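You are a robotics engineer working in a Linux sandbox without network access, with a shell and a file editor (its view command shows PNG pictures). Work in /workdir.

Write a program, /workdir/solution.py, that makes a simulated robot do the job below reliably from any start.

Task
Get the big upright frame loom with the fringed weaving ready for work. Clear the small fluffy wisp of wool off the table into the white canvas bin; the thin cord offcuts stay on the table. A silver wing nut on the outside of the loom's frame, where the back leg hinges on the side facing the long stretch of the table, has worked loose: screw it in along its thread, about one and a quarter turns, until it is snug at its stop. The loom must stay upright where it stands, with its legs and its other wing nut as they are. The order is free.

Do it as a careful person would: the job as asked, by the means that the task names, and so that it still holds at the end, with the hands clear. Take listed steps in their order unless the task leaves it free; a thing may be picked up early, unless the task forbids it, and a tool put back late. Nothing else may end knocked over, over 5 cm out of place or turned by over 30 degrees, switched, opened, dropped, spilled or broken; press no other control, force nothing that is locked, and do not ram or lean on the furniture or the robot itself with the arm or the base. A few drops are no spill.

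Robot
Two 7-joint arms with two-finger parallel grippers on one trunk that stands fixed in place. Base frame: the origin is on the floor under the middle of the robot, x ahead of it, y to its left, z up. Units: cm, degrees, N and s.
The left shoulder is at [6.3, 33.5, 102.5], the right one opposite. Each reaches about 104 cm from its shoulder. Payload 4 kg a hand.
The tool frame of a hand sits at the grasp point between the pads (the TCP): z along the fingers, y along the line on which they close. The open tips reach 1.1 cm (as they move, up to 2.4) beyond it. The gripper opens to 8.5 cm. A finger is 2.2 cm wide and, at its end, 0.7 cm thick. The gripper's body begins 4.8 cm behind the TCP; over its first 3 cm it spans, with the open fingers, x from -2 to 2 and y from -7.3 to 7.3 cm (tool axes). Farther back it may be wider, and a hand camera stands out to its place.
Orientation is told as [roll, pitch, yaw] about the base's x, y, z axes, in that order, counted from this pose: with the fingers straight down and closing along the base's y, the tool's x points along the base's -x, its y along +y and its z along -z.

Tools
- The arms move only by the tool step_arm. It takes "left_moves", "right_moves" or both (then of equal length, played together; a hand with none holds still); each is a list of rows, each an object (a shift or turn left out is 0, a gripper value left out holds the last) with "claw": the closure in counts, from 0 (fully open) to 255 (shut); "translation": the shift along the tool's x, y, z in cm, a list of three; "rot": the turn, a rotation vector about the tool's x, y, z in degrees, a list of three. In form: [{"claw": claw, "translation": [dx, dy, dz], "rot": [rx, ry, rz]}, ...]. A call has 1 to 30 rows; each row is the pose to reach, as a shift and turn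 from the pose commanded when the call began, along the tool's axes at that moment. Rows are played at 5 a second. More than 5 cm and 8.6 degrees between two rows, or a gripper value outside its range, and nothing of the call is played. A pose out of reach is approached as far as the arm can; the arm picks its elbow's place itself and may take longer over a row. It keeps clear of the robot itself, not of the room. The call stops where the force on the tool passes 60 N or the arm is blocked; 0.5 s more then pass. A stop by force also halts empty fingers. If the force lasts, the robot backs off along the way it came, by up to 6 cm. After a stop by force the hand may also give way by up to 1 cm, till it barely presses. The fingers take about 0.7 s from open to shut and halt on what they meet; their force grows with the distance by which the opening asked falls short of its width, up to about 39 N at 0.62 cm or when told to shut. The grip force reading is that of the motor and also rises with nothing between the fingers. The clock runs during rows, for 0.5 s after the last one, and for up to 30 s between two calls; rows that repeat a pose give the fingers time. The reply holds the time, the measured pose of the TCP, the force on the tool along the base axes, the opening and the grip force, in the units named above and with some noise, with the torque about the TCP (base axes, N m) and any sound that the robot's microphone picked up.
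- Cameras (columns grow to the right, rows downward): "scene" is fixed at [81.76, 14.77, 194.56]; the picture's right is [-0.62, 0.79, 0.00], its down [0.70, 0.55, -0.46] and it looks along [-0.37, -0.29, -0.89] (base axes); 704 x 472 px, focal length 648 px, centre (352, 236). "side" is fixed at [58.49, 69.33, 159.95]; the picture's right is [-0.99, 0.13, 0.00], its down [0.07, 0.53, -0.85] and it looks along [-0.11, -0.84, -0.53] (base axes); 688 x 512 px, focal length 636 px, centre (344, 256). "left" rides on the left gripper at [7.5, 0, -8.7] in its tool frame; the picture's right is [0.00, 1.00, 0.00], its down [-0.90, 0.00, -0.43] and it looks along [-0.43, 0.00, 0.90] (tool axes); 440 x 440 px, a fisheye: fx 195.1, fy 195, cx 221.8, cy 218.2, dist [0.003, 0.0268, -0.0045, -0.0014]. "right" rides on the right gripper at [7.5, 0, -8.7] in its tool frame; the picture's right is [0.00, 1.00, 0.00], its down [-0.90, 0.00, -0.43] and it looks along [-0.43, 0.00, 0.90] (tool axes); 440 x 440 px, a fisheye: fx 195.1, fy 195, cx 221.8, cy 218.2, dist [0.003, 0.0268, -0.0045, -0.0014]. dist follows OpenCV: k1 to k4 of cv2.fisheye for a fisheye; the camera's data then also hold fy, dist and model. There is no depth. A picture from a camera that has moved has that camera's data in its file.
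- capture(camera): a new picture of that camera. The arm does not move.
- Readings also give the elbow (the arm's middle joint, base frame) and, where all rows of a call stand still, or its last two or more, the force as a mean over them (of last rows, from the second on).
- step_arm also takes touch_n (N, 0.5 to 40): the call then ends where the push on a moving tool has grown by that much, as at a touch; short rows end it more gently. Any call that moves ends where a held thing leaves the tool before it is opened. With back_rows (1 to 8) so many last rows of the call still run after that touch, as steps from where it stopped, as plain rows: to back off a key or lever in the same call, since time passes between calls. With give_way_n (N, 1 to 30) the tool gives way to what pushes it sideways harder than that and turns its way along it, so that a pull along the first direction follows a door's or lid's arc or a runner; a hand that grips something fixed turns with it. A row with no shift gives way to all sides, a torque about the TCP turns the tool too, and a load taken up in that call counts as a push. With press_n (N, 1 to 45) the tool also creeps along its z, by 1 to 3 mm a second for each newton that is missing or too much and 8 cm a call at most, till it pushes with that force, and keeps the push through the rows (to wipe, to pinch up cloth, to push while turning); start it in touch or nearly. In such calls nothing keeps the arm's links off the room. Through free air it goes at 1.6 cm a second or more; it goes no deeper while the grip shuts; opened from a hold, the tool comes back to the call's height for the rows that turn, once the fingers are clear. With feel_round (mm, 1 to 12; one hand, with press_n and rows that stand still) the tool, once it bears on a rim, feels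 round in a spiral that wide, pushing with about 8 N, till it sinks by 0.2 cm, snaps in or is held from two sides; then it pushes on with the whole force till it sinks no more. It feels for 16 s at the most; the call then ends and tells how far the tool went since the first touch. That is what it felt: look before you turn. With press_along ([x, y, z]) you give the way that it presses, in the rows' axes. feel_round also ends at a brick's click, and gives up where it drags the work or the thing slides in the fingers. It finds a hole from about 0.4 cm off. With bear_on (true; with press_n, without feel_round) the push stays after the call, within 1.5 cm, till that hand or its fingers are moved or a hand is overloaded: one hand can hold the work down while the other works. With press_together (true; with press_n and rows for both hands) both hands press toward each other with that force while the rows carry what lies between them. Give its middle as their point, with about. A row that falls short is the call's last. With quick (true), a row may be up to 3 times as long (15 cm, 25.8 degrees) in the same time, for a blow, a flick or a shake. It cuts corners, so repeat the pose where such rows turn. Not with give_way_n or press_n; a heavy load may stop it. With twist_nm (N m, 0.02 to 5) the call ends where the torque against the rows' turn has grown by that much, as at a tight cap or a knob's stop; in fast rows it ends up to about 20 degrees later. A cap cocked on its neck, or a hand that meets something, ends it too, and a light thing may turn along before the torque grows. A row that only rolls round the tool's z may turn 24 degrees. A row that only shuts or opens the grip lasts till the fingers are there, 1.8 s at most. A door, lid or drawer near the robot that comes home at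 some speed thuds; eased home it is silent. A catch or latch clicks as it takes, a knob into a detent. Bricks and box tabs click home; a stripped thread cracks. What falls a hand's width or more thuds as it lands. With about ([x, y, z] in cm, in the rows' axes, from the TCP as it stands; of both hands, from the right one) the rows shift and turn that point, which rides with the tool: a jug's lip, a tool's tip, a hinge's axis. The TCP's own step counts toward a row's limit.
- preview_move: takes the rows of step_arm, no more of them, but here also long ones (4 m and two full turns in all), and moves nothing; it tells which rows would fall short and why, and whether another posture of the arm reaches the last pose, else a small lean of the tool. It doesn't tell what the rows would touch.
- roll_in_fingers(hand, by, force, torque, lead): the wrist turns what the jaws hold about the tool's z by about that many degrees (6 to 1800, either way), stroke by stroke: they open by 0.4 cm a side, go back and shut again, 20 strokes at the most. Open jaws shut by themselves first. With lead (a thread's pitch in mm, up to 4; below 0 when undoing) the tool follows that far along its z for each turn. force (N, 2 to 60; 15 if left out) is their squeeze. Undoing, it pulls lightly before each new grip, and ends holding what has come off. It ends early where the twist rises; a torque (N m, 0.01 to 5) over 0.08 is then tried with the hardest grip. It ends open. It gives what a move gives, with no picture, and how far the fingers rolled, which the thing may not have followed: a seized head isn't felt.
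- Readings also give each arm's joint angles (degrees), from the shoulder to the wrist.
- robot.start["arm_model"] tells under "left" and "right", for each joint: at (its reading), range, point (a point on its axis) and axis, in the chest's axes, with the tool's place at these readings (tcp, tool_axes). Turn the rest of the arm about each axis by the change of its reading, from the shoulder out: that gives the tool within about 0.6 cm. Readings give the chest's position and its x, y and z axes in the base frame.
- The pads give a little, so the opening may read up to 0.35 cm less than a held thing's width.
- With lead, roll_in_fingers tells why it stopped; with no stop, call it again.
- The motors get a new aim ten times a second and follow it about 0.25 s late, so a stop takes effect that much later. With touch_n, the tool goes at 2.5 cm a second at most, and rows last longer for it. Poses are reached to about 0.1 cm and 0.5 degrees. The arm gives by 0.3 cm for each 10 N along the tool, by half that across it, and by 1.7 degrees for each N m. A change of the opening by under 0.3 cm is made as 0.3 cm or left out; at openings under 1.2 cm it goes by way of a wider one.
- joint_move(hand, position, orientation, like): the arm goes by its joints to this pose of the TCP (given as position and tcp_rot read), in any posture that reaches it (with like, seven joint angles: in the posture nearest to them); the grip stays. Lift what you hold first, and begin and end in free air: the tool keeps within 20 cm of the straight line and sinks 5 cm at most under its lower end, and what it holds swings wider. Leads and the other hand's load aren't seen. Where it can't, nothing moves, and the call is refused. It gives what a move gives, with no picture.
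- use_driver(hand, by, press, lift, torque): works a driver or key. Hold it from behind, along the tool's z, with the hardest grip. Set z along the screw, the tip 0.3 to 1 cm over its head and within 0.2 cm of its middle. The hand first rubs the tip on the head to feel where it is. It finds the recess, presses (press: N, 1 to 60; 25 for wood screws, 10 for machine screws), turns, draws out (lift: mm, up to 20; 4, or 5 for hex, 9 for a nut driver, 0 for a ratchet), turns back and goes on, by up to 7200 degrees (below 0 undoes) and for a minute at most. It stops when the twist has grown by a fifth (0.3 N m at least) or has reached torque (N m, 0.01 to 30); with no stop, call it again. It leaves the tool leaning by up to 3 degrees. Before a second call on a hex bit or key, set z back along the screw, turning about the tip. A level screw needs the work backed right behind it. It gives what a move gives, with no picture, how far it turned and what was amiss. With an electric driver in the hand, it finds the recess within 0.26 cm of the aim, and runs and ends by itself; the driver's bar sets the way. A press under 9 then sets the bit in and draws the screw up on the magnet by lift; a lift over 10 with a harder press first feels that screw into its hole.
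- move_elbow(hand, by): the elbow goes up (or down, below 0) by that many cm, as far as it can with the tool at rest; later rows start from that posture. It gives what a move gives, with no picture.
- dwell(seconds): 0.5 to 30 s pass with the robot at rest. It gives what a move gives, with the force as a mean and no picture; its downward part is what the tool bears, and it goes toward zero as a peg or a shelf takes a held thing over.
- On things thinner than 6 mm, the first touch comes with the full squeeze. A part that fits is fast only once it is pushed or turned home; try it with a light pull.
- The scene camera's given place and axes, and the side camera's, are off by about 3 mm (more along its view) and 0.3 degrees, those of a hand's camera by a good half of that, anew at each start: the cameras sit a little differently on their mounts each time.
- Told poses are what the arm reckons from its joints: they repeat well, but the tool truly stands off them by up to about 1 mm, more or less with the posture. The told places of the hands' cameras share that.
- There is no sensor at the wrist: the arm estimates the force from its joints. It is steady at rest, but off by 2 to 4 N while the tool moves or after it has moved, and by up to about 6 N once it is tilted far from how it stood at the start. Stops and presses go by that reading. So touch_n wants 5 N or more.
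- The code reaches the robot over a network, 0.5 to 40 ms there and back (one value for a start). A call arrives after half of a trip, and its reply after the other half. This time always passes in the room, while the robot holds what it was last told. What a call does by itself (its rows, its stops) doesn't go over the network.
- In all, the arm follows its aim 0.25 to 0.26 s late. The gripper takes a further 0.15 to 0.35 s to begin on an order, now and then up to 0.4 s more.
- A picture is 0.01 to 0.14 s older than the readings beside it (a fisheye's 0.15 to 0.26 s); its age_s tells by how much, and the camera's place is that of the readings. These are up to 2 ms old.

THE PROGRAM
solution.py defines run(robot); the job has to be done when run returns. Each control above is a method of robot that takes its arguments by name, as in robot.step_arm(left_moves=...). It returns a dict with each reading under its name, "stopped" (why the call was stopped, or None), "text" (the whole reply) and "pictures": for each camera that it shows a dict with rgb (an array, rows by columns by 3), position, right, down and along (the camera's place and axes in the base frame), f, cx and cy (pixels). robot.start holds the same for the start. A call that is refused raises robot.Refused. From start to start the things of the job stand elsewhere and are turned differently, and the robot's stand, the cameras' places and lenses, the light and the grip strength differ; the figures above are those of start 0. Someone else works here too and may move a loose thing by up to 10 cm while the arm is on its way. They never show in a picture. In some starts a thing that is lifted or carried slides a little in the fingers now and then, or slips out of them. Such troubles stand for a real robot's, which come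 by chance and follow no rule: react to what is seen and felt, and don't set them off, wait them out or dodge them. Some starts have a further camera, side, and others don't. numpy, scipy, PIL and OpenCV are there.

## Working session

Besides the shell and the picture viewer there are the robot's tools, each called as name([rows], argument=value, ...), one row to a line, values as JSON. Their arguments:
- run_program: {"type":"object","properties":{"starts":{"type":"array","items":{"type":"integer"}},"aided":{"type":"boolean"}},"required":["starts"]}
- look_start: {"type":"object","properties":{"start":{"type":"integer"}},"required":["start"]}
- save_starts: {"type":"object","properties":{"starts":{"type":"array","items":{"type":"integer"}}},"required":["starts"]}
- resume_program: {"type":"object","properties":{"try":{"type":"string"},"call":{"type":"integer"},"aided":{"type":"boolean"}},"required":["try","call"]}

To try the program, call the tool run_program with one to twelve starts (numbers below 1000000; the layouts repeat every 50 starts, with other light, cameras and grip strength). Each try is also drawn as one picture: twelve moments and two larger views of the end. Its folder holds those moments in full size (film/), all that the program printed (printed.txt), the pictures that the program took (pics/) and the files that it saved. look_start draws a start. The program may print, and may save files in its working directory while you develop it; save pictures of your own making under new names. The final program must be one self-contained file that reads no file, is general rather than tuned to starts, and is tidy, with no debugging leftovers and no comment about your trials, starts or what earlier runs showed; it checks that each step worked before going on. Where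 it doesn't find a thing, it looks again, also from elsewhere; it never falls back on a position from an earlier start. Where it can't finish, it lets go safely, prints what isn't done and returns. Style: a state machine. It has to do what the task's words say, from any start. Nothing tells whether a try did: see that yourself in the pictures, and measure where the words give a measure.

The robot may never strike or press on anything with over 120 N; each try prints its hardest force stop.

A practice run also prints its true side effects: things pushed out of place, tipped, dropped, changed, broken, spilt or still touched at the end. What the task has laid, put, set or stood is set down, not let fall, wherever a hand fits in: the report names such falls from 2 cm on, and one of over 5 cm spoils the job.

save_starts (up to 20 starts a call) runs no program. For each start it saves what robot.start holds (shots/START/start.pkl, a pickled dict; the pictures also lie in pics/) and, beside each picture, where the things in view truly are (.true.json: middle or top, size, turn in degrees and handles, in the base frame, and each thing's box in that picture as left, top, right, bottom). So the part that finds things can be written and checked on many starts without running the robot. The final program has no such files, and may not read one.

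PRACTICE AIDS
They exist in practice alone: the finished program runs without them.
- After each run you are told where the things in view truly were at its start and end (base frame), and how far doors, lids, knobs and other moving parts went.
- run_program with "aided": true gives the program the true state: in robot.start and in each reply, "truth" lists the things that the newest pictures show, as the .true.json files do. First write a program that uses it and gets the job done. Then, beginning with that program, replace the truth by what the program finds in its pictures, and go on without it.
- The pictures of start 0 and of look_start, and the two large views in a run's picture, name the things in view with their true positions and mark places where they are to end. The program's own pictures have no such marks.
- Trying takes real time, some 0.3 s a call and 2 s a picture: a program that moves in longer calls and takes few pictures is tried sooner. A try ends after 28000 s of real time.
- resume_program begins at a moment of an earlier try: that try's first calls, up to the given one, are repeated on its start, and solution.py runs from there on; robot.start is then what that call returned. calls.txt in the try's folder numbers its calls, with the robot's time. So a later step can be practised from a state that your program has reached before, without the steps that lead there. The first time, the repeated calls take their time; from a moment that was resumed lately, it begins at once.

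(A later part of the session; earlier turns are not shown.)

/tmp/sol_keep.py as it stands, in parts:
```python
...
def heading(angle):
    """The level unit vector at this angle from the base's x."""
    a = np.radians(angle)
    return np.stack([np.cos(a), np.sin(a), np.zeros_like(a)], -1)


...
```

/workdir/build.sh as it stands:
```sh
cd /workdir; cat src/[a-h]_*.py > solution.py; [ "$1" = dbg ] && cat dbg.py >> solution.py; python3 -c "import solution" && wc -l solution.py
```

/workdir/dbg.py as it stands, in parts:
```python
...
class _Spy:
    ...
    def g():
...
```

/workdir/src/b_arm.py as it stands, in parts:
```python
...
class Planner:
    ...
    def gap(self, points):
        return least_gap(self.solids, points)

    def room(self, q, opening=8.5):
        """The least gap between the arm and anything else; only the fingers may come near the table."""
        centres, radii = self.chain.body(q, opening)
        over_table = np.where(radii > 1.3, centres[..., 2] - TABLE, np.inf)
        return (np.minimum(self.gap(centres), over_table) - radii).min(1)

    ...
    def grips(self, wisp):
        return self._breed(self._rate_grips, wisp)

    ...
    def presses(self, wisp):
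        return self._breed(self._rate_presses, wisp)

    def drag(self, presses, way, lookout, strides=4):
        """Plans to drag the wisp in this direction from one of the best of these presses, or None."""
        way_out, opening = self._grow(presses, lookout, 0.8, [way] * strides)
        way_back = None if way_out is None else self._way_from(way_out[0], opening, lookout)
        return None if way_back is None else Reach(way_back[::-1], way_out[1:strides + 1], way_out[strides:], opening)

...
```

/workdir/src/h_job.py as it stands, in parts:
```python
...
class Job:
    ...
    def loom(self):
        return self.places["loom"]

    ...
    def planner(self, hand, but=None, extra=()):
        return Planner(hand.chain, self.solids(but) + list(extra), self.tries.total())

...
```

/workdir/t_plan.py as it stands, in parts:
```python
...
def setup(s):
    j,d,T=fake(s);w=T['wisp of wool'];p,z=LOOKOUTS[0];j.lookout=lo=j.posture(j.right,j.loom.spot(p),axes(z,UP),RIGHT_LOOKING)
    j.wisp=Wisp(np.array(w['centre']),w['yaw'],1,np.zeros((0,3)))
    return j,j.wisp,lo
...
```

```bash
cd /workdir; cat src/d_camera.py src/e_shapes.py src/f_things.py src/g_spot.py
```

```text
# ---------------------------------------------------------------- seeing

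class Camera:
    """One picture with the place and the lens it was taken with."""

    def __init__(self, picture):
        self.rgb = picture["rgb"]
        self.position = np.array(picture["position"], float)
        self.axes = np.array([picture[name] for name in ("right", "down", "along")], float)
        self.focal = np.array([picture["f"], picture.get("fy", picture["f"])])
        self.centre = np.array([picture["cx"], picture["cy"]])
        self.fisheye = picture.get("model") == "fisheye"
        self.bend = np.r_[picture["dist"][::-1], 1.0] if self.fisheye else None
        self.free = np.ones(self.rgb.shape[:2], np.uint8)
        if self.fisheye:
            self.free = cv2.circle(0 * self.free, tuple(map(int, self.centre)), int(1.08 * self.focal[0]), 1, -1)

    def project(self, points):
        seen = (points - self.position) @ self.axes.T
        if self.fisheye:
            aside = np.hypot(seen[..., 0], seen[..., 1]) + 1e-9
            angle = np.arctan2(aside, seen[..., 2])
            scale = angle * np.polyval(self.bend, angle ** 2) / aside
        else:
            scale = 1 / np.maximum(seen[..., 2], 1e-3)
        return self.centre + self.focal * seen[..., :2] * scale[..., None]

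    def rays(self, pixels):
        flat = (pixels - self.centre) / self.focal
        ahead = np.ones(flat.shape[:-1])
        if self.fisheye:
            angles, aside = np.linspace(1e-4, 1.5, 150), np.linalg.norm(flat, axis=-1) + 1e-9
            ahead = aside / np.tan(np.interp(aside, angles * np.polyval(self.bend, angles ** 2), angles))
        return unit(np.concatenate([flat, ahead[..., None]], -1) @ self.axes)

    def without(self, solids, coarse=3):
        """A copy that leaves out the parts of the picture that show these solids, or nothing of the table."""
        rows, columns = self.free.shape
        pixels = np.stack(np.meshgrid(np.arange(0, columns, coarse), np.arange(0, rows, coarse)), -1) + coarse // 2
        rays = self.rays(pixels)
        depth = np.minimum((TABLE + 1 - self.position[2]) / np.minimum(rays[..., 2], -1e-3), 200)
        gone, clear = np.zeros(depth.shape), np.ones(depth.shape, bool)
        for _ in range(60):
            going = clear & (gone < depth)
            gap = least_gap(solids, self.position + gone[going, None] * rays[going])
            gone[going] += np.maximum(gap, 0.6)
            clear[going] = gap > 0.3
        other = self.copy()
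        other.free *= np.kron(clear, np.ones((coarse, coarse), np.uint8))[:rows, :columns]
        return other

    def copy(self):
        return copy.deepcopy(self)

    def hide(self, centres, radii):
        """Leaves out the parts of the picture that these balls cover."""
        for centre, radius in zip(centres, radii):
            sight = centre - self.position
            if sight @ self.axes[2] > 0.3 * np.linalg.norm(sight):
                ring = heading(np.arange(0, 360, 30)) @ axes(sight, self.axes[0]).T
                outline = np.clip(self.project(centre + radius * ring), -5000, 5000)
                cv2.fillPoly(self.free, [outline.astype(np.int32)], 0)

    def shade(self, weights, blur):
        """The logarithm of a mix of the colours, which shadows only shift; not a number where nothing is seen."""
        mix = cv2.GaussianBlur(self.rgb.astype(np.float32) @ np.float32(weights), (0, 0), blur)
        return np.where(self.free > 0, np.log(mix + 6), np.nan).astype(np.float32)

    def sample(self, layer, points):
        """A layer's values at points that are given in rows and columns."""
        return cv2.remap(layer, self.project(points).astype(np.float32), None, cv2.INTER_LINEAR,
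                         borderValue=(np.nan,) * 4)

    def flatten(self, middle, across, along, half, pixel):
        """The picture of a plane through middle, and the point that each of its pixels shows."""
        steps = pixel * np.arange(-round(half / pixel), round(half / pixel) + 1)
        points = middle + steps[None, :, None] * across + steps[:, None, None] * along
        return self.sample(np.where(self.free[..., None] > 0, self.rgb, np.nan).astype(np.float32), points), points


@dataclass
class Place:
    """Where a thing stands on the table, and how well the pictures bear that out."""
    middle: np.ndarray
    yaw: float
    match: float = 0.0

    def way(self, vector):
        return turned(UP * self.yaw) @ vector

    def spot(self, point):
        return self.middle + self.way(point)

    def distance(self, other):
        return np.linalg.norm(self.middle - other.middle)


def edge(a, b, count, round_by=0.0, square_by=np.zeros((2, 3))):
    """Samples of one side of a bar, which is thickened by a radius or by two half axes.

    A row holds a point, the tangent, the radius and the half axes. The bar's outside lies toward
    the cross product of the tangent and the line of sight.
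    """
    points = np.linspace(a, b, count)
    return np.c_[points, np.tile(np.r_[unit(points[1] - points[0]), round_by, np.ravel(square_by)], (count, 1))]


def bar(a, b, count, **thickness):
    return np.vstack([edge(a, b, count, **thickness), edge(b, a, count, **thickness)])


def hoop(half, corner, height, count, round_by=0.0, inward=False, slope=0.0):
    """Samples of the outer, or else the inner, side of a rim that is a rounded rectangle and rises along x."""
    outward = heading(np.arange(0.5, 360))
    fine = corner * outward + np.sign(outward) * np.r_[np.broadcast_to(half, 2) - corner, 0] + height * UP
    fine[:, 2] += slope * fine[:, 0]
    length = np.r_[0, np.cumsum(np.linalg.norm(np.roll(fine, -1, 0) - fine, axis=1))]
    index = np.interp((np.arange(count) + 0.5) / count * length[-1], length, np.arange(361))
    points = fine[index.astype(int)] + (index % 1)[:, None] * (np.roll(fine, -1, 0) - fine)[index.astype(int)]
    tangents = np.cross(heading(index + 0.5), UP) * (-1 if inward else 1)
    return np.c_[points, tangents, np.full(count, round_by), np.zeros((count, 6))]


def contrast(camera, layer, outline, poses, reach):
    """For each pose (x, y, yaw) and sample: how much brighter it is just inside the outline than just outside."""
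    turn = turned(UP * poses[:, 2:]).transpose(0, 2, 1).astype(np.float32)
    points, tangents, wide, deep = (outline[:, i:i + 3].astype(np.float32) @ turn for i in (0, 3, 7, 10))
    points[..., :2] += poses[:, None, :2]
    outward = unit(np.cross(tangents, points - camera.position))
    radius = outline[:, 6] + np.abs(np.sum(outward * wide, -1)) + np.abs(np.sum(outward * deep, -1))
    inside, outside = (camera.sample(layer, points + (radius + step)[..., None] * outward) for step in (-reach, reach))
    return np.tanh((inside - outside) / 0.6)


def fit(cameras, outline, colours, xs, ys, yaws, reach=0.6):
    """The place at which an outline matches the pictures best, searched over a grid and then refined."""
    layers = [camera.shade(colours, 0.8) for camera in cameras]
    dice = np.random.default_rng(0)

    def contrasts(poses, reach):
        return np.hstack([contrast(camera, layer, outline, poses, reach) for camera, layer in zip(cameras, layers)])

    def best(poses, reach, count):
        parts = np.array_split(poses, len(poses) // 2000 + 1)
        merit = np.concatenate([np.nansum(contrasts(part, reach), 1) for part in parts])
        return poses[np.argsort(-merit)[:count]]

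    poses = best(np.stack(np.meshgrid(xs, ys, yaws), -1).reshape(-1, 3), reach, 20)
    spread = np.array([np.ptp(values[:2]) for values in (xs, ys, yaws)], float)
    for narrow in (0.6, 0.4, 0.25, 0.15, 0.1, 0.06):
        tries = poses + narrow * spread * dice.normal(size=(12, len(poses), 3))
        poses = best(np.vstack([poses, *tries]), reach * min(1, 0.45 + narrow), 20)
    x, y, yaw = poses[0]
    found = contrasts(poses[:1], reach)
    return Place(np.array([x, y, 0]), yaw, np.nansum(found) / max(np.isfinite(found).sum(), 0.7 * len(outline)))


# ---------------------------------------------------------------- the things on the table

LEFT = np.array([0.0, 1.0, 0.0])
LEAN = turned(24 * LEFT) @ UP
FRONT = np.cross(LEAN, LEFT)
LEG = turned(-24 * LEFT) @ -UP
HINGE = 112.8 * UP
BALL_RADIUS, BALL_HEIGHT = 5.9, 80.7
GREY, BLUE = (0.4, 0.4, 0.2), (0.0, 0.0, 1.0)


def on_loom(up, left, front=0.0):
    """A point of the loom, from its left wing nut: along the frame, sideways and out of the frame's plane."""
    return HINGE + up * LEAN + left * LEFT + front * FRONT


def loom_solids(place):
    frame, legs = axes(place.way(LEAN), place.way(FRONT)), axes(place.way(LEG), UP)
    return [box(place.spot(on_loom(-11.5, -23.2)), [1.9, 22.3, 30], frame),
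            box(place.spot(on_loom(-20, -23.2, 2)), [3, 19, 21], frame),
            rod(place.spot(HINGE), place.spot(HINGE + 1.2 * LEFT), 1.5),
            *(box(place.spot(on_loom(0, side) + 20 * LEG), [0.9, 0.6, 21.4], legs) for side in (-0.6, -45.8))]


def ball_solids(radius, height):
    return lambda place: [balls(place.spot(height * UP)[None], radius)]


def tub_solids(off, half, corner, top, **shape):
    return lambda place: [tub(place.spot(np.r_[off, 0]), place.yaw, np.array(half), corner, top, **shape)]


@dataclass
class Kind:
    """What a kind of thing looks like, how finely it has to be searched for, and what room it takes."""
    outline: np.ndarray
    colours: tuple
    reach: float
    yaws: tuple
    least_match: float
    solids: callable = None

    def find(self, cameras, around, within):
        """Its place in a square of the table, or None."""
        xs, ys = (middle + np.arange(-half, half + 0.01, 1.6 * self.reach)
                  for middle, half in zip(around, np.broadcast_to(within, 2)))
        place = fit(cameras, self.outline, self.colours, xs, ys, np.array(self.yaws, float), self.reach)
        return place if place.match >= self.least_match else None


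KINDS = {
    "loom": Kind(np.vstack([
        bar(on_loom(0, -0.6) + 4 * LEG, on_loom(0, -0.6) + 40 * LEG, 10,
            square_by=[0.6 * LEFT, 0.9 * np.cross(LEG, LEFT)]),
        edge(on_loom(-38, -2.2), on_loom(16, -2.2), 14, square_by=[LEFT, 1.8 * FRONT]),
        edge(on_loom(17.75, -1.5), on_loom(17.75, -44), 10, square_by=[0.75 * LEAN, 1.9 * FRONT])]),
        GREY, 0.7, range(-20, 21, 4), 0.42, loom_solids),
    "bin": Kind(hoop([9.1, 11.7], 3.3, 95.2, 32, round_by=0.5, inward=True, slope=0.2),
                BLUE, 0.8, range(-40, 41, 20), 0.42, tub_solids([0.8, 0.2], [10.9, 13.1], 3, 98)),
    "rope ball": Kind(hoop(0.01, 0.01, 80.9, 20, round_by=6.0), BLUE, 0.8, [0], 0.48,
                      ball_solids(BALL_RADIUS, BALL_HEIGHT)),
    "spool": Kind(np.vstack([hoop(0.01, 0.01, 87.3, 16, round_by=4.35), hoop(0.85, 0.85, 90, 6, inward=True)]),
                  BLUE, 0.6, [0], 0.45, tub_solids([0, 0], 4.1, 4.1, 90)),
    "round basket": Kind(hoop([18.2, 19.1], 18.2, 99.6, 36, round_by=1.9, inward=True, slope=0.05),
                         GREY, 1.0, [0], 0.4, tub_solids([1.2, -0.2], 20, 20, 112)),
    "square basket": Kind(hoop([16.5, 23.5], 6.0, 97.0, 44, round_by=0.55, inward=True),
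                          GREY, 0.9, [-10, 0, 10], 0.3, tub_solids([0.8, 0.7], [17.5, 23.5], 3, 98.5, taper=5.5)),
}
YARN = Kind(hoop(0.01, 0.01, 91.8, 20, round_by=3.2), BLUE, 0.5, [0], 0.3, ball_solids(3.3, 91.8))
BIN_WALL = tub_solids([0, 0], [10.1, 12.7], 3.8, 97.5, wall=1.6)
ROVING_TOP = 89.1
WISP = Kind(hoop([4.0, 2.0], 1.2, TABLE + 1.2, 28), BLUE, 0.8, range(0, 180, 20), 0.68)
WISP_HALF = np.array([3.8, 1.9, 1.15])

HOLD = on_loom(10, -44.2, 1.8)
FAR_BAR = Kind(np.vstack([bar(on_loom(4, -44.2, 1.8), on_loom(16, -44.2, 1.8), 12, round_by=1.0),
                          edge(on_loom(18.55, -42.4, 2), on_loom(18.55, -45.6, 2), 8)]) - np.r_[HOLD[:2], [0] * 11],
               GREY, 0.2, [0], 0.6)


def coolness(rgb):
    """High on grey and silver things, low on wood and on the tablecloth, in light and shade alike."""
    return np.log((rgb[..., 2] + 12) / (rgb[..., 0] + 12))


def spot_washer(cameras, guess, axis, within):
    """Where each camera's line of sight to the wing nut's washer meets the plane through the guess, or None.

    The pictures first agree on the rough place, as a glare on the wood may mislead a single one.
    """
    pixel, across = 0.025, np.cross(axis, UP)
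    merits = []
    for camera in cameras:
        rgb, points = camera.flatten(guess, across, UP, within + 1.5, pixel)
        cool = np.nan_to_num(coolness(rgb))
        steps = []
        for x, y, _ in heading(np.arange(0, 360, 10)):
            if (x * across + y * UP) @ unit(camera.position - guess) > -0.12:
                inside, outside = (cv2.warpAffine(cool, np.array([[1, 0, -x * out], [0, 1, -y * out]]), cool.shape)
                                   for out in (0.64 / pixel, 0.82 / pixel))
                steps.append(np.tanh((inside - outside) / 0.25))
        merits.append(np.mean(steps, 0))

    def peak(merit, middle, radius):
        return np.argmax(np.where(np.linalg.norm(points - middle, axis=-1) < radius, merit, -np.inf))

    slack = [25 + int(80 * abs(unit(camera.position - guess)[2])) for camera in cameras]
    agreed = sum(cv2.blur(cv2.dilate(merit, np.ones((rows, 25))), (25, 25)) for merit, rows in zip(merits, slack))
    rough = points.reshape(-1, 3)[peak(agreed, guess, within)]
    peaks = [peak(merit, rough, 1.1) for merit in merits]
    if min(merit.flat[index] for merit, index in zip(merits, peaks)) < 0.2:
        return None
    return points.reshape(-1, 3)[peaks]


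def cross_sights(cameras, sighted, tools):
    """The point where the lines of sight meet, allowing for a shift of the camera on its mount, and the misfit."""
    rows, sides = [], []
    for camera, point, tool in zip(cameras, sighted, tools):
        off_line = np.eye(3) - np.outer(*[unit(point - camera.position)] * 2)
        rows.append(off_line @ np.c_[np.eye(3), -tool[:, :2]])
        sides.append(off_line @ camera.position)
    solved, misfit = np.linalg.lstsq(np.vstack(rows), np.hstack(sides), rcond=None)[:2]
    return solved[:3], np.sqrt(misfit.sum())


def spot_wings(sightings, axis):
    """The wings' direction as a turn about the nut's axis from the upright, from views along that axis."""
    angles = np.arange(0, 180, 2.0)
    outward = turned(angles[:, None] * axis) @ UP
    sideways = np.cross(axis, outward)[:, None]
    wings = np.r_[np.linspace(0.8, 1.25, 6), -np.linspace(0.8, 1.25, 6)][:, None] * outward[:, None]
    merit = 0
    for camera, washer in sightings:
        shades, middle = np.log(camera.rgb.astype(np.float32) + 12), washer + 1.2 * unit(camera.position - washer)
        ridges = []
        for shift in (-0.1, -0.05, 0, 0.05, 0.1):
            on, left, right = (camera.sample(shades, middle + wings + (shift + side) * sideways)
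                               for side in (0, 0.24, -0.24))
            ridges.append(np.tanh(np.sqrt(np.maximum((on - left) * (on - right), 0)) / 0.2).mean((1, 2)))
        merit = merit + np.max(ridges, 0)
    return angles[np.argmax(merit)]


@dataclass
class Wisp(Place):
    """The wisp's place, with the spots around it where cords or other pale things lie."""
    litter: np.ndarray = None


def spot_wisp(camera, around, within):
    """The wisp on the table, or None. It is pale all through, which a bunch of cords is not."""
    camera = camera.copy()
    for _ in range(3):
        place = WISP.find([camera], around, within)
        if place is None:
            return None
        middle = place.middle + (TABLE + WISP_HALF[2]) * UP
        rgb, points = camera.flatten(middle - 0.5 * UP, heading(place.yaw), heading(place.yaw + 90), 8, 0.4)
        blue, off = np.log(rgb[..., 2] + 6), np.abs((points - middle) @ turned(UP * place.yaw))
        core, beyond = (off[..., 0] < 3) & (off[..., 1] < 1.3), (off[..., 0] > 5) | (off[..., 1] > 2.7)
        if np.isfinite(blue[core]).mean() > 0.6:
            cloth = np.nanmedian(blue[beyond])
            paleness = (blue - cloth) / max(np.nanmedian(blue[core]) - cloth, 0.5)
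            if np.nanpercentile(paleness[core], 8) > 0.55:
                return Wisp(middle, place.yaw, place.match, points[beyond & (paleness > 0.5)])
        camera.hide([middle], [2.5])
    return None
```

```bash
cd /workdir; sed -n 1,270p src/h_job.py
```

```text
# ---------------------------------------------------------------- the job

LEFT_PARKED = np.array([-45.0, 16, -15, 53, 4, 105, 137])
LEFT_AT_NUT = np.array([4.0, 48, -28, 84, -90, 59, 133])
LEFT_LOOKING = np.array([10.0, 20, -15, 80, 0, 50, 0])
RIGHT_AT_BAR = np.array([-12.0, 0, 61, 99, -68, 71, 92])
RIGHT_LOOKING = np.array([58.0, 51, 71, 45, -39, 77, -20])
TRUNK = [box(np.array([5, 0, 87]), [11, 42, 3]), rod(90 * UP, 160 * UP, 4)]

# Where a hand stands, and where it points, to look around; both in the loom's frame.
SURVEYS = [([2, 20, 124], [0.55, -0.55, -0.65]), ([0, 34, 126], [0.65, 0.05, -0.75])]
LOOKOUTS = [([8, 15, 110], [0.5, -0.05, -0.85]), ([20, 9, 108], [0.62, -0.1, -0.78]),
            ([12, 12, 116], [0.6, -0.35, -0.72]), ([-2, 22, 114], [0.4, 0.2, -0.9])]

NUT_TURN = 450.0
WING_PLAY = 16.0
STAND_OFF = 2.75
FAIR_GRIP = -1.4
NUT_JOB = "the wing nut is not screwed home"
WISP_JOB = "the wisp is not in the bin"
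BALL_JOB = "the rope ball is not back in its place"


class Job:
    """The state machine: each state does one step, checks it and returns the state that follows."""

    def __init__(self, robot):
        self.robot = robot
        self.left, self.right = Hand(robot, "left"), Hand(robot, "right")
        self.undone = {NUT_JOB: "it was not begun", WISP_JOB: "it was not begun"}
        self.part, self.tries = NUT_JOB, Counter()
        self.places, self.surveys = {}, []
        self.hold = self.nut = self.wings = None
        self.nut_turned, self.stand_off, self.wisp_released = 0.0, STAND_OFF, False
        self.lookout = self.fixed = self.wisp = self.plan = self.then = self.held = None
        self.ball_home = self.ball_shift = None

    def run(self):
        state = self.survey
        while state:
            try:
                state = state()
            except (Trouble, self.robot.Refused) as trouble:
                state = self.after_trouble(state, trouble)
        for part, why in self.undone.items():
            print(f"Not done: {part} ({why}).")

    def after_trouble(self, state, trouble):
        """Goes on with letting go, and then with whatever can still be done."""
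        if self.part in self.undone:
            self.undone[self.part] = str(trouble)
        if state == self.finish:
            return None
        if self.part != NUT_JOB or "loom" not in self.places:
            return self.finish
        return self.leave_loom if state != self.leave_loom else self.finish

    def count_try(self, what, most):
        self.tries[what] += 1
        if self.tries[what] > most:
            raise Trouble(f"{most} tries to {what} failed")

    # ---- helpers

    @property
    def loom(self):
        return self.places["loom"]

    def solids(self, but=None):
        return TRUNK + [solid for name, place in self.places.items() if name != but
                        for solid in KINDS[name].solids(place)]

    def planner(self, hand, but=None, extra=()):
        return Planner(hand.chain, self.solids(but) + list(extra), self.tries.total())

    def posture(self, hand, position, turn, seed):
        q, miss = hand.chain.inverse(position, turn, seed[None])
        if miss[0] > 0.3 or self.planner(hand).room(q)[0] < 2:
            raise Trouble(f"the {hand.name} hand cannot stand at {position.round()}")
        return q[0]

    def travel(self, hand, q):
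        other = self.left if hand is self.right else self.right
        for posture in self.planner(hand, extra=other.solids()).route(hand.joints, q):
            hand.swing_to(posture)

    def views_from(self, hand, stands, seed):
        """Takes the hand to each of the stands that it can reach, and gives its picture from there."""
        for position, pointing in stands:
            try:
                q = self.posture(hand, self.loom.spot(position), axes(self.loom.way(pointing), UP), seed)
            except Trouble:
                continue
            self.travel(hand, q)
            yield hand.look()

    def fixed_views(self, pictures=None):
        """The pictures of the fixed cameras, without the arms."""
        names = [name for name in ("scene", "side") if name in self.robot.start["pictures"]]
        pictures = pictures or {name: self.robot.capture(camera=name)["pictures"][name] for name in names}
        return [self.left.mask(self.right.mask(Camera(pictures[name]))) for name in names]

    def locate(self, name, cameras, around=(68, -5), within=(38, 70)):
        """Finds a thing. Once known, it is sought near its place, and only a clear match counts as a move."""
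        kind, known = KINDS[name], self.places.get(name)
        place = kind.find(cameras, *((known.middle[:2], 13) if known else (around, within)))
        if place and known and place.distance(known) > 2.5 and place.match < kind.least_match + 0.15:
            return None
        if place:
            self.places[name] = place
        return place

    # ---- states: the wing nut

    def survey(self):
        """Finds the loom and what stands near it."""
        pictures = self.robot.start["pictures"]
        self.surveys = self.fixed_views(pictures) + [hand.mask(Camera(pictures[hand.name]))
                                                     for hand in (self.left, self.right)]
        for turn_away in (0, 25, 50):
            if turn_away:
                self.left.swing_to(self.left.joints - [25, 0, 0, 0, 0, 0, 0])
                self.surveys = self.fixed_views() + [self.left.look(), self.right.look()]
            if self.locate("loom", self.surveys, (60, -20), (25, 30)):
                for name in ("bin", "rope ball", "spool"):
                    self.locate(name, self.surveys, (65, 10), (35, 50))
                return self.steady_loom
        raise Trouble("the loom is not to be seen")

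    def steady_loom(self):
        """Holds the loom by its far side bar, since its legs splay at a light push.

        The inner finger has to slip in between the bar and the warp. Two pictures with the
        wrist rolled half a turn between them cancel the error in the camera's mount.
        """
        self.count_try("take hold of the loom", 3)
        hand, front = self.right, self.loom.way(FRONT)
        guess = self.loom.spot(HOLD)
        self.travel(hand, self.posture(hand, guess + (9 + self.tries["take hold of the loom"]) * front,
                                       axes(-front, self.loom.way(LEAN)), RIGHT_AT_BAR))
        hand.open_to(8.5)
        found = []
        for roll in (-180, 180):
            found.append(replace(FAR_BAR, yaws=[self.loom.yaw]).find([hand.look()], guess[:2], (3.5, 2.5)))
            hand.roll(roll, swing=20)
        if not all(found) or np.any(np.abs(found[0].middle - found[1].middle) > [2.5, 0.9, 1]):
            return self.steady_loom
        self.hold = (found[0].middle + found[1].middle) / 2 + HOLD[2] * UP
        self.fix_loom(self.loom.middle)
        front = self.loom.way(FRONT)
        hand.way_out = [(self.hold + out * front, axes(-front, self.loom.way(LEAN))) for out in (0.7, 5, 10)]
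        hand.follow([hand.way_out[1]], claw=claw_for(2.7))
        hand.follow([hand.way_out[0]], stride=0.5)
        hand.move(claw=255)
        if 1.6 < hand.opening < 2.4:
            return self.find_nut
        hand.open_to(2.7)
        hand.back_out()
        return self.steady_loom

    def fix_loom(self, origin):
        """Sets the loom's place from a point below its wing nut and the point where it is held."""
        span = self.hold - origin
        self.places["loom"] = Place(origin * [1, 1, 0],
                                    np.degrees(np.arctan2(span[0], -span[1]) - np.arctan2(HOLD[0], -HOLD[1])))

    def find_nut(self):
        """Measures the nut from four sides, which also tells the error in the camera's mount."""
        self.count_try("find the wing nut", 4)
        hand, axis = self.left, self.loom.way(LEFT)
        guess = self.loom.spot(HINGE)
        if not hand.way_out:
            self.travel(hand, self.posture(hand, guess + 10 * axis, axes(-axis, UP), LEFT_AT_NUT))
        station = guess + (3.8 + 0.6 * self.tries["find the wing nut"]) * axis
        cameras, tools = [], []
        for roll, rise in ((0, 0), (0, -7), (-180, 0), (-180, 7)):
            if not rise:
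                hand.move(station + axis)
                self.roll_left_to(roll)
            hand.move(station + rise * UP, claw=0)
            hand.way_out = [(guess + 12 * axis, hand.aim_turn)]
            cameras.append(hand.look())
            tools.append(hand.turn)
        sighted = spot_washer(cameras, guess, axis, 2.5)
        if sighted is None:
            return self.find_nut
        washer, misfit = cross_sights(cameras, sighted, tools)
        beyond_frame = (washer - self.hold) @ axis + HOLD[1]
        if misfit > 0.25 or abs(washer[2] - HINGE[2]) > 1.5 or abs(beyond_frame) > 1.2:
            return self.find_nut
        self.nut = washer - beyond_frame * axis
        self.fix_loom(self.nut)
        self.wings = -spot_wings(zip(cameras[1::2], sighted[1::2]), axis)
        return self.grip_nut

    def left_roll(self):
        """The left hand's roll from where its camera is upright, counted on through whole turns of the wrist."""
        lean, wrist = self.left.aim_turn.T @ UP, self.left.joints[6] - LEFT_AT_NUT[6]
        return wrist + (180 - np.degrees(np.arctan2(lean[1], lean[0])) - wrist) % 360 - 180

    def roll_left_to(self, roll):
        self.left.roll(roll - self.left_roll(), swing=20)

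    def grip_nut(self):
        """Shuts the jaws on the nut's hub, along its wings, with the wrist wound back.

        A narrower grip has caught only the wings and a wider one the washer, so the depth is changed.
        """
        self.count_try("grip the wing nut", 10)
        hand, axis = self.left, self.loom.way(LEFT)
        least = self.left_roll() - hand.joints[6] - 160
        self.wings = least + (self.wings - least) % 180
        turn = axes(-axis, UP) @ turned(UP * self.wings)
        hand.move(self.nut + 5.5 * axis, claw=claw_for(2.4))
        self.roll_left_to(self.wings)
        hand.way_out = [(self.nut + 12 * axis, turn)]
        hand.move(self.nut + 5 * axis, turn)
        hand.move(self.nut + self.stand_off * axis, stride=0.7)
        hand.move(claw=255)
        if 0.65 < hand.opening < 1.25:
            return self.turn_nut
        self.stand_off += 0.2 if hand.opening > 1 else -0.2
        self.let_go_of_nut()
        if abs(self.stand_off - STAND_OFF) < 0.5:
            return self.grip_nut
        self.stand_off = STAND_OFF
        return self.find_nut

    def let_go_of_nut(self):
        hand, axis = self.left, self.loom.way(LEFT)
        hand.open_to(3.2)
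        hand.way_out = [(self.nut + 12 * axis, hand.aim_turn)]
        hand.move(self.nut + 5.5 * axis)

    def turn_nut(self):
        """One stroke: turns the nut till the wrist ends or the nut's stop pries the jaws apart."""
        hand = self.left
        most, stroke = min(185, 164 - hand.joints[6]), 0
        least_opening, turning, pried = hand.opening, True, False
        while turning and not pried and stroke < most:
            near_stop = self.nut_turned + stroke > NUT_TURN - 90
            step = min(6 if near_stop else 37, most - stroke)
            turning = hand.roll(step, swing=3 if near_stop else 8)
            stroke += step
            least_opening = min(least_opening, hand.opening)
            pried = hand.opening > least_opening + 0.45
        lag = min(WING_PLAY + (10 if pried else 0), stroke)
        self.nut_turned, self.wings = self.nut_turned + stroke - lag, self.wings + stroke - lag
        hand.roll(-0.75 * lag, swing=4)
        self.let_go_of_nut()
        return self.check_nut if pried or not turning or least_opening < 0.6 else self.grip_nut

    def check_nut(self):
        """Sees how far the wings have really come; a stop well before the whole turn is tried again."""
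        hand, axis = self.left, self.loom.way(LEFT)
        hand.move(self.nut + 4.5 * axis - 7 * hand.aim_turn[:, 0], claw=0)
        cameras = [hand.look()]
        sighted = spot_washer(cameras, self.nut, axis, 0.8)
        if sighted is not None:
            ahead = (-spot_wings(zip(cameras, sighted), axis) - self.wings + 90) % 180 - 90
            self.wings, self.nut_turned = self.wings + ahead, self.nut_turned + ahead
        self.tries["stop"] += 1
        if self.nut_turned < NUT_TURN - 25 and self.tries["stop"] < 3:
            return self.grip_nut
        if self.nut_turned < NUT_TURN - 90:
            raise Trouble(f"it sticks after {self.nut_turned:.0f} degrees")
        del self.undone[NUT_JOB]
        return self.leave_loom
```

```bash
cd /workdir; sed -n 270,530p src/h_job.py; cat dbg.py; cat t_plan.py; cat t_route.py
```

```text
        return self.leave_loom

    def leave_loom(self):
        """Lets go with the left hand first, as the right one still steadies the loom."""
        for hand, opening in ((self.left, 3.2), (self.right, 2.7)):
            if hand.opening < opening - 0.3:
                hand.open_to(opening)
            hand.back_out()
        self.part = WISP_JOB
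        return self.look_around

    # ---- states: the wisp

    def look_around(self):
        """Finds the rest of what stands in the way, and parks the left arm."""
        if self.nut is not None:
            self.roll_left_to(0)
        self.left.open_to(8.5)
        self.surveys += self.views_from(self.left, SURVEYS, LEFT_LOOKING)
        self.travel(self.left, LEFT_PARKED)
        self.surveys += self.fixed_views()
        for name in KINDS:
            if name not in self.places:
                self.locate(name, [camera.without(self.solids()) for camera in self.surveys])
        return self.find_wisp

    def look_out(self):
        """Takes the right hand from one lookout to the next, and gives the picture from each.

        From the first it also sees whether one of the loose things has been moved.
        """
        self.right.open_to(8.5)
        for index, camera in enumerate(self.views_from(self.right, LOOKOUTS, RIGHT_LOOKING)):
            if index == 0:
                self.lookout, self.fixed = self.right.joints, self.fixed_views()
                for name in ("bin", "rope ball", "spool"):
                    self.locate(name, [camera, *self.fixed])
            yield camera
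        if self.lookout is None:
            raise Trouble("the hand cannot look over the table")

    def find_wisp(self):
        """Looks for the wisp on the table till it is seen well. After it was set down, it must be gone."""
        self.count_try("pick up the wisp", 12)
        around, within = self.loom.spot([16, 12, 0])[:2], (31, 42)
        sightings = []
        for camera in self.look_out():
            sightings.append(spot_wisp(camera.without(self.solids()), around, within))
            if sightings[-1] and sightings[-1].match > 0.85:
                break
        else:
            sightings += [spot_wisp(camera.without(self.solids()), around, within) for camera in self.fixed]
        self.wisp = max(filter(None, sightings), key=lambda wisp: wisp.match, default=None)
        if self.wisp:
            self.wisp_released = False
            return self.choose_reach
        if not self.wisp_released:
            raise Trouble("it is not to be seen on the table")
        del self.undone[WISP_JOB]
        return self.return_ball

    def choose_reach(self):
        """Grips the wisp if there is a fair grip; if not, first makes for a better one."""
        planner = self.planner(self.right)
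        grips, self.plan = planner.grips(self.wisp), None
        if grips[0, 0] < FAIR_GRIP:
            ways, better = heading(np.arange(0, 360, 20) + 7 * self.tries.total()), grips[0, 0] + 0.7
            if not self.plan_drag(planner, ways, better):
                self.plan_ball_aside(ways, max(better, FAIR_GRIP))
        if not self.plan:
            self.plan, self.then = planner.grip(grips, self.lookout), self.grip_wisp
        return self.reach_in if self.plan else self.find_wisp

    def plan_drag(self, planner, ways, least_merit):
        """Plans to drag the wisp with one finger, the way that leads to the best grip."""
        presses = planner.presses(self.wisp)
        if presses[0, 0] < 0.5 or self.tries["drag"] >= 4:
            return None
        ends = [(replace(self.wisp, middle=self.wisp.middle + 6 * way), way) for way in ways]
        merits = [(planner.grips(end)[0, 0], way) for end, way in ends if planner.gap(end.middle) > 5]
        for merit, way in sorted(merits, key=lambda pair: -pair[0]):
            if merit > least_merit and not self.plan:
                self.plan, self.then = planner.drag(presses, way, self.lookout), self.drag_wisp
        return self.plan

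    def plan_ball_aside(self, ways, least_merit):
        """Plans to push the rope ball away from the wisp, the way that leads to the best grip."""
        if "rope ball" not in self.places or BALL_JOB in self.undone:
            return
        ball, others = self.places["rope ball"].spot(BALL_HEIGHT * UP), self.planner(self.right, "rope ball")
        merits = [(self.with_ball_shifted(shift).grips(self.wisp)[0, 0], shift) for shift in 7 * ways
                  if unit(shift) @ unit(ball - self.wisp.middle) > 0.3 and others.gap(ball + shift) > BALL_RADIUS + 1]
        for merit, shift in sorted(merits, key=lambda pair: -pair[0]):
            if merit > least_merit and not self.plan:
                self.plan_shove(shift)

    def with_ball_shifted(self, shift):
        ball = Place(self.places["rope ball"].middle + shift, 0)
        return self.planner(self.right, "rope ball", KINDS["rope ball"].solids(ball))

    def plan_shove(self, shift):
        self.plan = self.planner(self.right).shove(self.places["rope ball"], shift,
                                                   self.with_ball_shifted(shift), self.lookout)
        self.ball_shift, self.then = shift, self.push_ball
        return self.plan

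    def reach_in(self):
        """Takes the hand along the planned way; just short of the wisp it looks whether that still lies there."""
        hand, way = self.right, self.plan.way_in
        self.travel(hand, way[0])
        hand.open_to(self.plan.opening)
        hand.way_out = hand.poses(way[::-1])
        for first in range(0, len(way) - 4, 4):
            hand.match_elbow(way[first])
            if not hand.follow(hand.poses(way[:-3][first + 1:first + 5]), touch_n=12):
                return self.withdraw
        hand.match_elbow(way[-4])
        if self.then != self.push_ball:
            seen = spot_wisp(hand.look().without(self.solids()), self.wisp.middle[:2], 12)
            if seen and seen.distance(self.wisp) > 1.5:
                return self.withdraw
        if not hand.follow(hand.poses(way[-3:]), stride=1, touch_n=12):
            return self.withdraw
        hand.way_out = hand.poses(self.plan.way_out)
        return self.then

    def withdraw(self):
        self.right.back_out()
        return self.find_wisp if WISP_JOB in self.undone else self.return_ball

    def drag_wisp(self):
        self.tries["drag"] += 1
        self.right.follow(self.right.poses(self.plan.slide), stride=1)
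        return self.withdraw

    def push_ball(self):
        ball = self.places["rope ball"]
        if BALL_JOB not in self.undone:
            self.undone[BALL_JOB], self.ball_home = "it was pushed aside", ball
        self.right.follow(self.right.poses(self.plan.slide), stride=0.5)
        self.places["rope ball"] = Place(ball.middle + self.ball_shift, 0)
        return self.withdraw

    def return_ball(self):
        """Pushes the rope ball back, if it had to be moved, till it is seen where it stood."""
        self.part = BALL_JOB
        if BALL_JOB not in self.undone:
            return self.finish
        next(self.look_out())
        shift = self.ball_home.middle - self.places["rope ball"].middle
        if np.linalg.norm(shift) < 2.5:
            del self.undone[BALL_JOB]
            return self.finish
        self.count_try("push the rope ball back", 4)
        return self.reach_in if self.plan_shove(shift) else self.return_ball

    def grip_wisp(self):
        """Shuts the jaws in stages, keeping their tips just above the table, and lifts."""
        hand, opening = self.right, self.plan.opening
        start, turn = hand.aim, hand.aim_turn
        for width in (*np.linspace(opening, 3.4, int((opening - 3.4) / 1.3) + 2)[1:], 2.6):
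            position = start - turn[:, 2] * (tip_reach(width) - tip_reach(opening))
            position[2] = TABLE + 0.15 - lowest_edge(turn, width)[2]
            hand.move(position, claw=claw_for(width) if width > 3 else 255)
        hand.move(claw=255)
        self.held = turn.T @ turned(UP * self.wisp.yaw), turn.T @ (self.wisp.middle - hand.aim)
        self.held[1][1] = 0
        if not self.holds_wisp():
            hand.move(hand.aim + 0.8 * UP, claw=claw_for(min(opening, 5)))
        hand.back_out()
        return self.carry_wisp if self.holds_wisp() else self.find_wisp

    def holds_wisp(self):
        return 0.6 < self.right.opening < 4.4 and self.right.read("grasp_force") > 8

    def carry_wisp(self):
        """Takes the wisp over the bin, and sees from there that the bin still stands where it stood."""
        self.count_try("bring the wisp over the bin", 6)
        hand = self.right
        if "bin" not in self.places:
            self.travel(hand, self.lookout)
            if not self.locate("bin", self.surveys + self.fixed_views() + [hand.look()]):
                raise Trouble("the bin is not to be seen")
        planned = self.places["bin"]
        yarn = YARN.find(self.surveys, planned.spot([1, -7, 0])[:2], 4) or Place(planned.spot([1, -7.4, 0]), 0)
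        planner = self.planner(hand, "bin", BIN_WALL(planned) + YARN.solids(yarn))
        spot = planned.middle + (ROVING_TOP + WISP_HALF[2]) * UP
        high, low = planner.lowering(spot, self.held, self.release_opening(), self.lookout)
        try:
            self.travel(hand, high)
        except Trouble:
            if self.holds_wisp():
                raise
        cameras = [hand.look()] + self.fixed_views()
        if not self.holds_wisp():
            return self.find_wisp
        found = self.locate("bin", cameras)
        if found is None or found.distance(planned) > 1.5:
            self.surveys = cameras
            return self.carry_wisp
        hand.way_out = hand.poses(np.array([low, high]))
        return self.set_down

    def release_opening(self):
        return min(2.3 * self.right.opening + 1, 8.4)

    def set_down(self):
        """Lowers the wisp till it rests on what is in the bin, and lets go.

        The force reading drifts while the arm moves, so a touch only counts once it is met twice.
        """
        hand = self.right
        expected, turn = hand.way_out[0]
        hand.move(expected + 3 * UP, turn, touch_n=12)
        touched = np.inf
        for _ in range(5):
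            if hand.move(expected - 2.5 * UP, turn, stride=0.3, touch_n=5) or touched - hand.position[2] < 0.5:
                break
            touched = hand.position[2]
            hand.move(hand.aim + 0.6 * UP)
        if not self.holds_wisp():
            return self.withdraw
        if hand.aim[2] > expected[2] + 3.5:
            hand.back_out()
            return self.carry_wisp
        hand.move(hand.aim + 0.3 * UP)
        hand.open_to(self.release_opening())
        hand.back_out()
        return self.check_wisp

    def check_wisp(self):
        """Makes sure that the wisp has left the fingers and is no longer on the table."""
        hand = self.right
        hand.move(claw=255)
        if self.holds_wisp():
            return self.carry_wisp
        self.wisp_released = True
        return self.find_wisp

    def finish(self):
        """Lets go, and takes both hands clear of everything."""
        self.part = None
        if self.holds_wisp() and not self.right.way_out:
            self.right.way_out = [(self.right.aim, self.right.aim_turn)]
            self.right.move(np.r_[self.right.aim[:2], TABLE + 3], touch_n=7)
        for hand in (self.left, self.right):
            if hand.way_out:
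                hand.open_to(max(hand.opening + 0.8, 2.7))
                hand.back_out()
            hand.open_to(8.5)


def run(robot):
    Job(robot).run()

# ======== debug harness
import time as _t, traceback as _tb
np.set_printoptions(precision=1, suppress=True, linewidth=200)
_L = []
def log(*a):
    if not _L: _L.append(open('log.txt', 'w'))
    print(*a, file=_L[0], flush=True)
class _Spy:
    def __init__(s, robot):
        s.r, s.start, s.Refused, s.truth, s.t, s.n = robot, robot.start, robot.Refused, {}, 0, 0
        s.note(robot.start); s.j = 0
    def note(s, r):
        s.t = r.get('time', s.t)
        for t in r.get('truth') or []: s.truth[t['name']] = t
    def __getattr__(s, k):
        def f(**a):
            try: r = getattr(s.r, k)(**a)
            except s.Refused as e: log('   REFUSED', k, e, np.array(a.get('position', 0)), np.array(a.get('like', 0)), 'from', s.j); raise
            s.note(r); s.n += 1; s.j = r.get('right_joint angles') or getattr(s, 'j', 0)
            if r.get('stopped'): log('   !', s.n, k, r['stopped'][:110])
            for w in ('thud', 'click', 'crack'):
                if w in r.get('text', ''): log('   sound', s.n, w)
            return r
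        return f
def _wrap(job, spy, name):
    f = getattr(job, name)
    def g():
        t = _t.process_time()
        try: return f()
        except Trouble as e: log('   TROUBLE', e); raise
        except Exception: log(_tb.format_exc()); raise
        finally:
            T = spy.truth; x = ''
            if name in ('survey', 'look_around'): x = ' '.join('%s%s%.0f m%.2f' % (k[:6], p.middle[:2], p.yaw, p.match) for k, p in job.places.items())
            if name == 'steady_loom': x = '%s w%.2f' % (job.hold, job.right.opening)
            if name in ('find_nut', 'turn_nut', 'check_nut'): x = '%s wg %.0f turned %.0f true %s' % (job.nut if name == 'find_nut' else '', job.wings or 0, job.nut_turned, T.get('left wing nut', {}).get('now'))
            if name == 'grip_nut': x = 'w%.2f so %.2f at %s' % (job.left.opening, job.stand_off, job.left.position)
            if name == 'find_wisp' and job.wisp: x = '%s %.0f m%.2f lit%d' % (job.wisp.middle[:2], job.wisp.yaw, job.wisp.match, len(job.wisp.litter))
            if name in ('push_ball', 'return_ball', 'find_wisp') and BALL_JOB in job.undone or name == 'return_ball' and job.ball_home: b = T.get('ball of cotton rope', {}); x += ' ball %s true %s %s %s' % (job.places['rope ball'].middle[:2], b.get('centre'), b.get('yaw'), b.get('tilt'))
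            if name == 'choose_reach' and job.plan: x = 'w%.1f %s room %s' % (job.plan.opening, job.then.__name__, job.planner(job.right).room(job.plan.way_in[::-1][:6], job.plan.opening))
            if name in ('grip_wisp', 'carry_wisp', 'set_down'): x = 'at %s w%.2f' % (job.right.position, job.right.opening)
            if 'wisp of wool' in T and name.split('_')[-1] in ('wisp', 'down'): w = T['wisp of wool']; x += ' true %s %s %s' % (w['centre'], w['yaw'], w['tilt'])
            log('%s #%d t%.0f cpu%.0f' % (name, spy.n, spy.t, _t.process_time() - t), x)
    g.__name__ = name; setattr(job, name, g)
def run(robot):
    spy = _Spy(robot); job = Job(spy)
    for n in 'survey steady_loom find_nut grip_nut turn_nut check_nut leave_loom look_around find_wisp choose_reach reach_in push_ball return_ball withdraw drag_wisp grip_wisp carry_wisp set_down check_wisp finish'.split():
        if hasattr(job, n): _wrap(job, spy, n)
    job.run()
import sys,time
from t_route import *
def desc(ch,g,c,yaw):
    p,R=(x[0] for x in ch.forward(g.way_in[-1:])[:2]);pin=p+R[:,2]*(tip_reach(g.opening)-.9)
    return 'sl%.0f sk%.0f t%.0f sh%.1f'%(np.degrees(np.arcsin(abs(R[2,1]))),np.degrees(np.arcsin(abs(unit(R[:2,1])@heading(yaw)[:2]))),np.degrees(np.arccos(-R[2,2])),(pin-c)@heading(yaw))
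def setup(s):
    j,d,T=fake(s);w=T['wisp of wool'];p,z=LOOKOUTS[0];j.lookout=lo=j.posture(j.right,j.loom.spot(p),axes(z,UP),RIGHT_LOOKING)
    j.wisp=Wisp(np.array(w['centre']),w['yaw'],1,np.zeros((0,3)))
    return j,j.wisp,lo
def play(j,tag):
    ch=j.right.chain;w=j.wisp;f=lambda way,n:' '.join('%.1f'%x for x in j.planner(j.right).room(way,g.opening)[:n])
    for k in range(5):
        j.tries['x']+=1;t=time.time();j.choose_reach();g=j.plan;print(tag,(w.middle-j.loom.middle)[:2],'%.0f'%w.yaw,j.loom.middle[:2],'%.0fs'%(time.time()-t),end=' ')
        if not g: print('NONE');continue
        print(j.then.__name__,'n%d w%.1f'%(len(g.way_in),g.opening),f(g.way_in[::-1],5),desc(ch,g,w.middle,w.yaw),end=' ')
        if j.then==j.grip_wisp: print(flush=True);break
        if j.then==j.drag_wisp:
            j.tries['drag']+=1;p,R=ch.forward(np.array([g.way_in[-1],g.slide[-1]]))[:2];dd=np.diff(p+lowest_edge(R,[g.opening]*2),axis=0)[0];print(f(g.slide,8),dd);w.middle=w.middle+dd*.6
        else:
            b=j.ball_home=j.places['rope ball'];j.undone[BALL_JOB]=1;j.places['rope ball']=Place(b.middle+j.ball_shift,0);print(j.ball_shift,f(g.way_out,5),(ch.forward(g.way_in[-1:])[1][0][:,0]*10))
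    if j.ball_home:
        sh=j.ball_home.middle-j.places['rope ball'].middle;g=j.plan_shove(sh)
        print(tag,'back',g and (g.opening,f(g.way_in[::-1],5),desc(ch,g,w.middle,0),ch.forward(g.way_in[-1:])[1][0][:,0]*10))
if __name__=='__main__':
  for s in map(int,sys.argv[1:]): play(setup(s)[0],s)
import sys,time;from lib import load
from solution import *
from types import SimpleNamespace as NS
np.set_printoptions(precision=0,suppress=True,linewidth=170)
def places(nut):
    n=nut*[1,1,0];P=lambda x,y:Place(n+[x,y,0],0)
    return {'loom':P(0,0),'bin':P(-5.1,31.9),'spool':P(-13.8,12),'rope ball':P(27.1,10.4),'round basket':P(29,41),'square basket':P(30,-39.5)}
def fake(s):
    d,T=load(s);j=Job(NS(start=d));j.places=places(np.array(T['left wing nut']['pivot']));j.left.reply=dict(d);j.right.reply=dict(d);return j,d,T
def go(j,h,q,name,out):
    o=j.left if h is j.right else j.right
    pl=j.planner(h,extra=o.solids());a=h.joints
    try:
        r=pl.route(a,q);m=min(pl.room_between(x,y,8.5)[0] for x,y in zip([a,*r],r));out.append('%s %d %.1f'%(name,len(r),m))
    except Trouble as e: out.append(name+' FAIL %s'%pl.room(np.array([a,q])))
    h.reply[h.name+'_joint angles']=q
if __name__=='__main__':
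  for s in map(int,sys.argv[1:]):
    j,d,T=fake(s);out=[];L=j.loom
    def P(h,p,R,seed,name):
        try: q=j.posture(h,p,R,seed);go(j,h,q,name,out);return q
        except Trouble as e: out.append(name+' UNREACH')
    P(j.right,L.spot(HOLD)+10*FRONT,axes(-FRONT,LEAN),RIGHT_AT_BAR,'bar')
    P(j.left,L.spot(HINGE)+10*LEFT,axes(-LEFT,UP),LEFT_AT_NUT,'nut')
    for i,(p,z) in enumerate(SURVEYS):
        q=P(j.left,L.spot(p),axes(z,UP),LEFT_LOOKING,'sv%d'%i)
        pass
    go(j,j.left,LEFT_PARKED,'park',out)
    for i,(p,z) in enumerate(LOOKOUTS):
        q=P(j.right,L.spot(p),axes(z,UP),RIGHT_LOOKING,'lo%d'%i)
        pass
    print(s,L.middle[:2],' | '.join(out))
```

```bash
cd /workdir; bash build.sh dbg; cat t19.py; export OMP_NUM_THREADS=1; (timeout 500 python3 t_plan.py 19 > /tmp/a.txt 2>&1 &) ; timeout 500 python3 t_plan.py 12 32; sleep 5; cat /tmp/a.txt
```

```text
1440 solution.py
from t_plan import *
j,w,lo=setup(int(sys.argv[1]));ch=j.right.chain;n=j.loom.middle
for seed in range(3):
    pl=Planner(ch,j.solids(),seed);g=pl._breed(pl._rate_presses,w);way,o=pl._grow(g,lo,4)
    sh=lambda way:print('None' if way is None else (len(way),' '.join('%.1f'%x for x in pl.room(way,o)),way[0],way[-1]))
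    sh(way)
    if way is not None: sh(pl._way_from(way[0],o,lo))
12 [17. -6.] -165 [ 56. -14.] 37s drag_wisp n8 w8.3 1.4 1.5 0.9 1.4 2.1 sl9 sk86 t24 sh-4.5 1.6 2.1 2.4 1.7 [ 8.  1. -0.]
12 [22. -5.] -165 [ 56. -14.] 3s grip_wisp n7 w8.1 1.2 1.6 1.8 1.9 2.6 sl6 sk50 t25 sh-0.4 
32 [20. -4.] -124 [ 61. -14.] 37s drag_wisp n7 w6.9 1.2 1.3 1.1 1.4 2.5 sl30 sk34 t31 sh0.6 1.5 1.8 1.8 1.6 [ 2. -8.  0.]
32 [21. -8.] -124 [ 61. -14.] 3s grip_wisp n8 w8.0 1.1 1.5 1.8 1.9 2.3 sl10 sk51 t34 sh-0.2 
19 [17. -9.] 7 [ 61. -14.] 44s drag_wisp n21 w8.2 1.3 0.8 0.6 1.1 1.0 sl36 sk24 t63 sh-1.9 1.2 1.3 1.5 1.4 [-7.  4.  0.]
19 [13. -6.] 7 [ 61. -14.] 4s grip_wisp n15 w6.1 1.2 1.1 1.0 1.6 2.1 sl7 sk33 t47 sh-1.4 
```

look_start(start=19)

```text
time: 0.0
left_position: [35.01, 13.79, 123.79]
left_tcp_rot: [0.0, 0.0, 0.0]
left_wrist_force: [0.0, 0.0, 0.0]
left_wrist_torque: [0.0, 0.0, 0.0]
left_width: 8.51
left_grasp_force: 0.1
left_joint angles: [27.2, 7.3, -7.6, 63.3, 1.0, 109.5, 145.6]
left_elbow: [10.9, 31.11, 144.21]
right_position: [32.97, -18.23, 123.77]
right_tcp_rot: [0.0, 0.0, -0.1]
right_wrist_force: [0.0, 0.0, 0.0]
right_wrist_torque: [0.0, 0.0, 0.0]
right_width: 8.51
right_grasp_force: 0.1
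right_joint angles: [28.0, 1.4, -0.6, 69.7, 0.0, 108.9, 151.4]
right_elbow: [7.09, -33.0, 144.51]
chest position: [-0.02, 0.01, 102.48]
chest axes: [[1.0, -0.0002, 0.0], [0.0002, 1.0, 0.0], [0.0, 0.0, 1.0]]
pictures: runs/026_start19/pics/000_scene.png, runs/026_start19/pics/000_right.png, runs/026_start19/pics/000_left.png, runs/026_start19/pics/000_side.png
```

View /workdir/runs/026_start19/pics/000_scene.png

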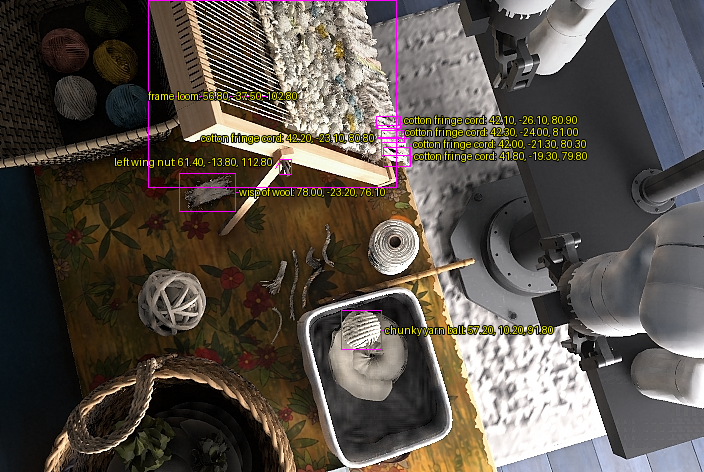

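```bash
cd /workdir; cat > t19.py <<'E'
from t_plan import *
np.set_printoptions(precision=1)
j,w,lo=setup(int(sys.argv[1]));ch=j.right.chain;n=j.loom.middle
pl=j.planner(j.right);print('grip',pl.grips(w)[0,0]);pr=pl.presses(w);print('press',pr[::16,0])
for a in range(0,360,20):
    way=heading(a);end=replace(w,middle=w.middle+6*way)
    if pl.gap(end.middle)<=5: print(a,'gap',pl.gap(end.middle));continue
    m=pl.grips(end)[0,0];g=pl.drag(pr,way,lo)
    print(a,'%.1f'%m,g and (len(g.way_in),len(g.way_out),'%.1f'%g.opening,pl.room(g.way_in[::-1][:6],g.opening),pl.room(g.slide,g.opening)),flush=True)
E
OMP_NUM_THREADS=1 python3 t19.py 19
```

```text
grip -2.2170539035069803
press [1.  1.  1.  1.  1.  1.  0.7 0.5 0.4]
0 -0.4 (8, 7, '8.4', array([1.2, 1.6, 1.9, 2.2, 2.7, 3. ]), array([1.5, 2. , 2.4, 2.8]))
20 -0.4 (8, 7, '8.3', array([1.2, 1.5, 1.7, 1.9, 2.7, 2.9]), array([1.7, 2. , 2.2, 2.4]))
40 -0.5 (9, 7, '8.4', array([1.3, 1.6, 1.9, 1.8, 2.2, 2.8]), array([1.6, 1.4, 1.3, 1.6]))
60 gap 3.2554928052293084
80 gap 1.8143875420631426
100 gap 1.7911534819184816
120 gap 2.973031253867226
140 gap 4.913469766212937
160 0.1 None
180 0.0 None
200 -0.2 None
220 -0.2 None
240 -0.2 None
260 -0.1 None
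280 -0.1 None
300 -0.2 None
320 -0.9 (9, 7, '8.2', array([1.3, 1.6, 1.6, 1.4, 1.8, 2.3]), array([1.3, 1.4, 1.4, 1.3]))
340 -0.6 (9, 7, '8.4', array([1.2, 1.6, 1.9, 1.8, 2.3, 2.5]), array([1.3, 1.9, 1.8, 1.9]))
```

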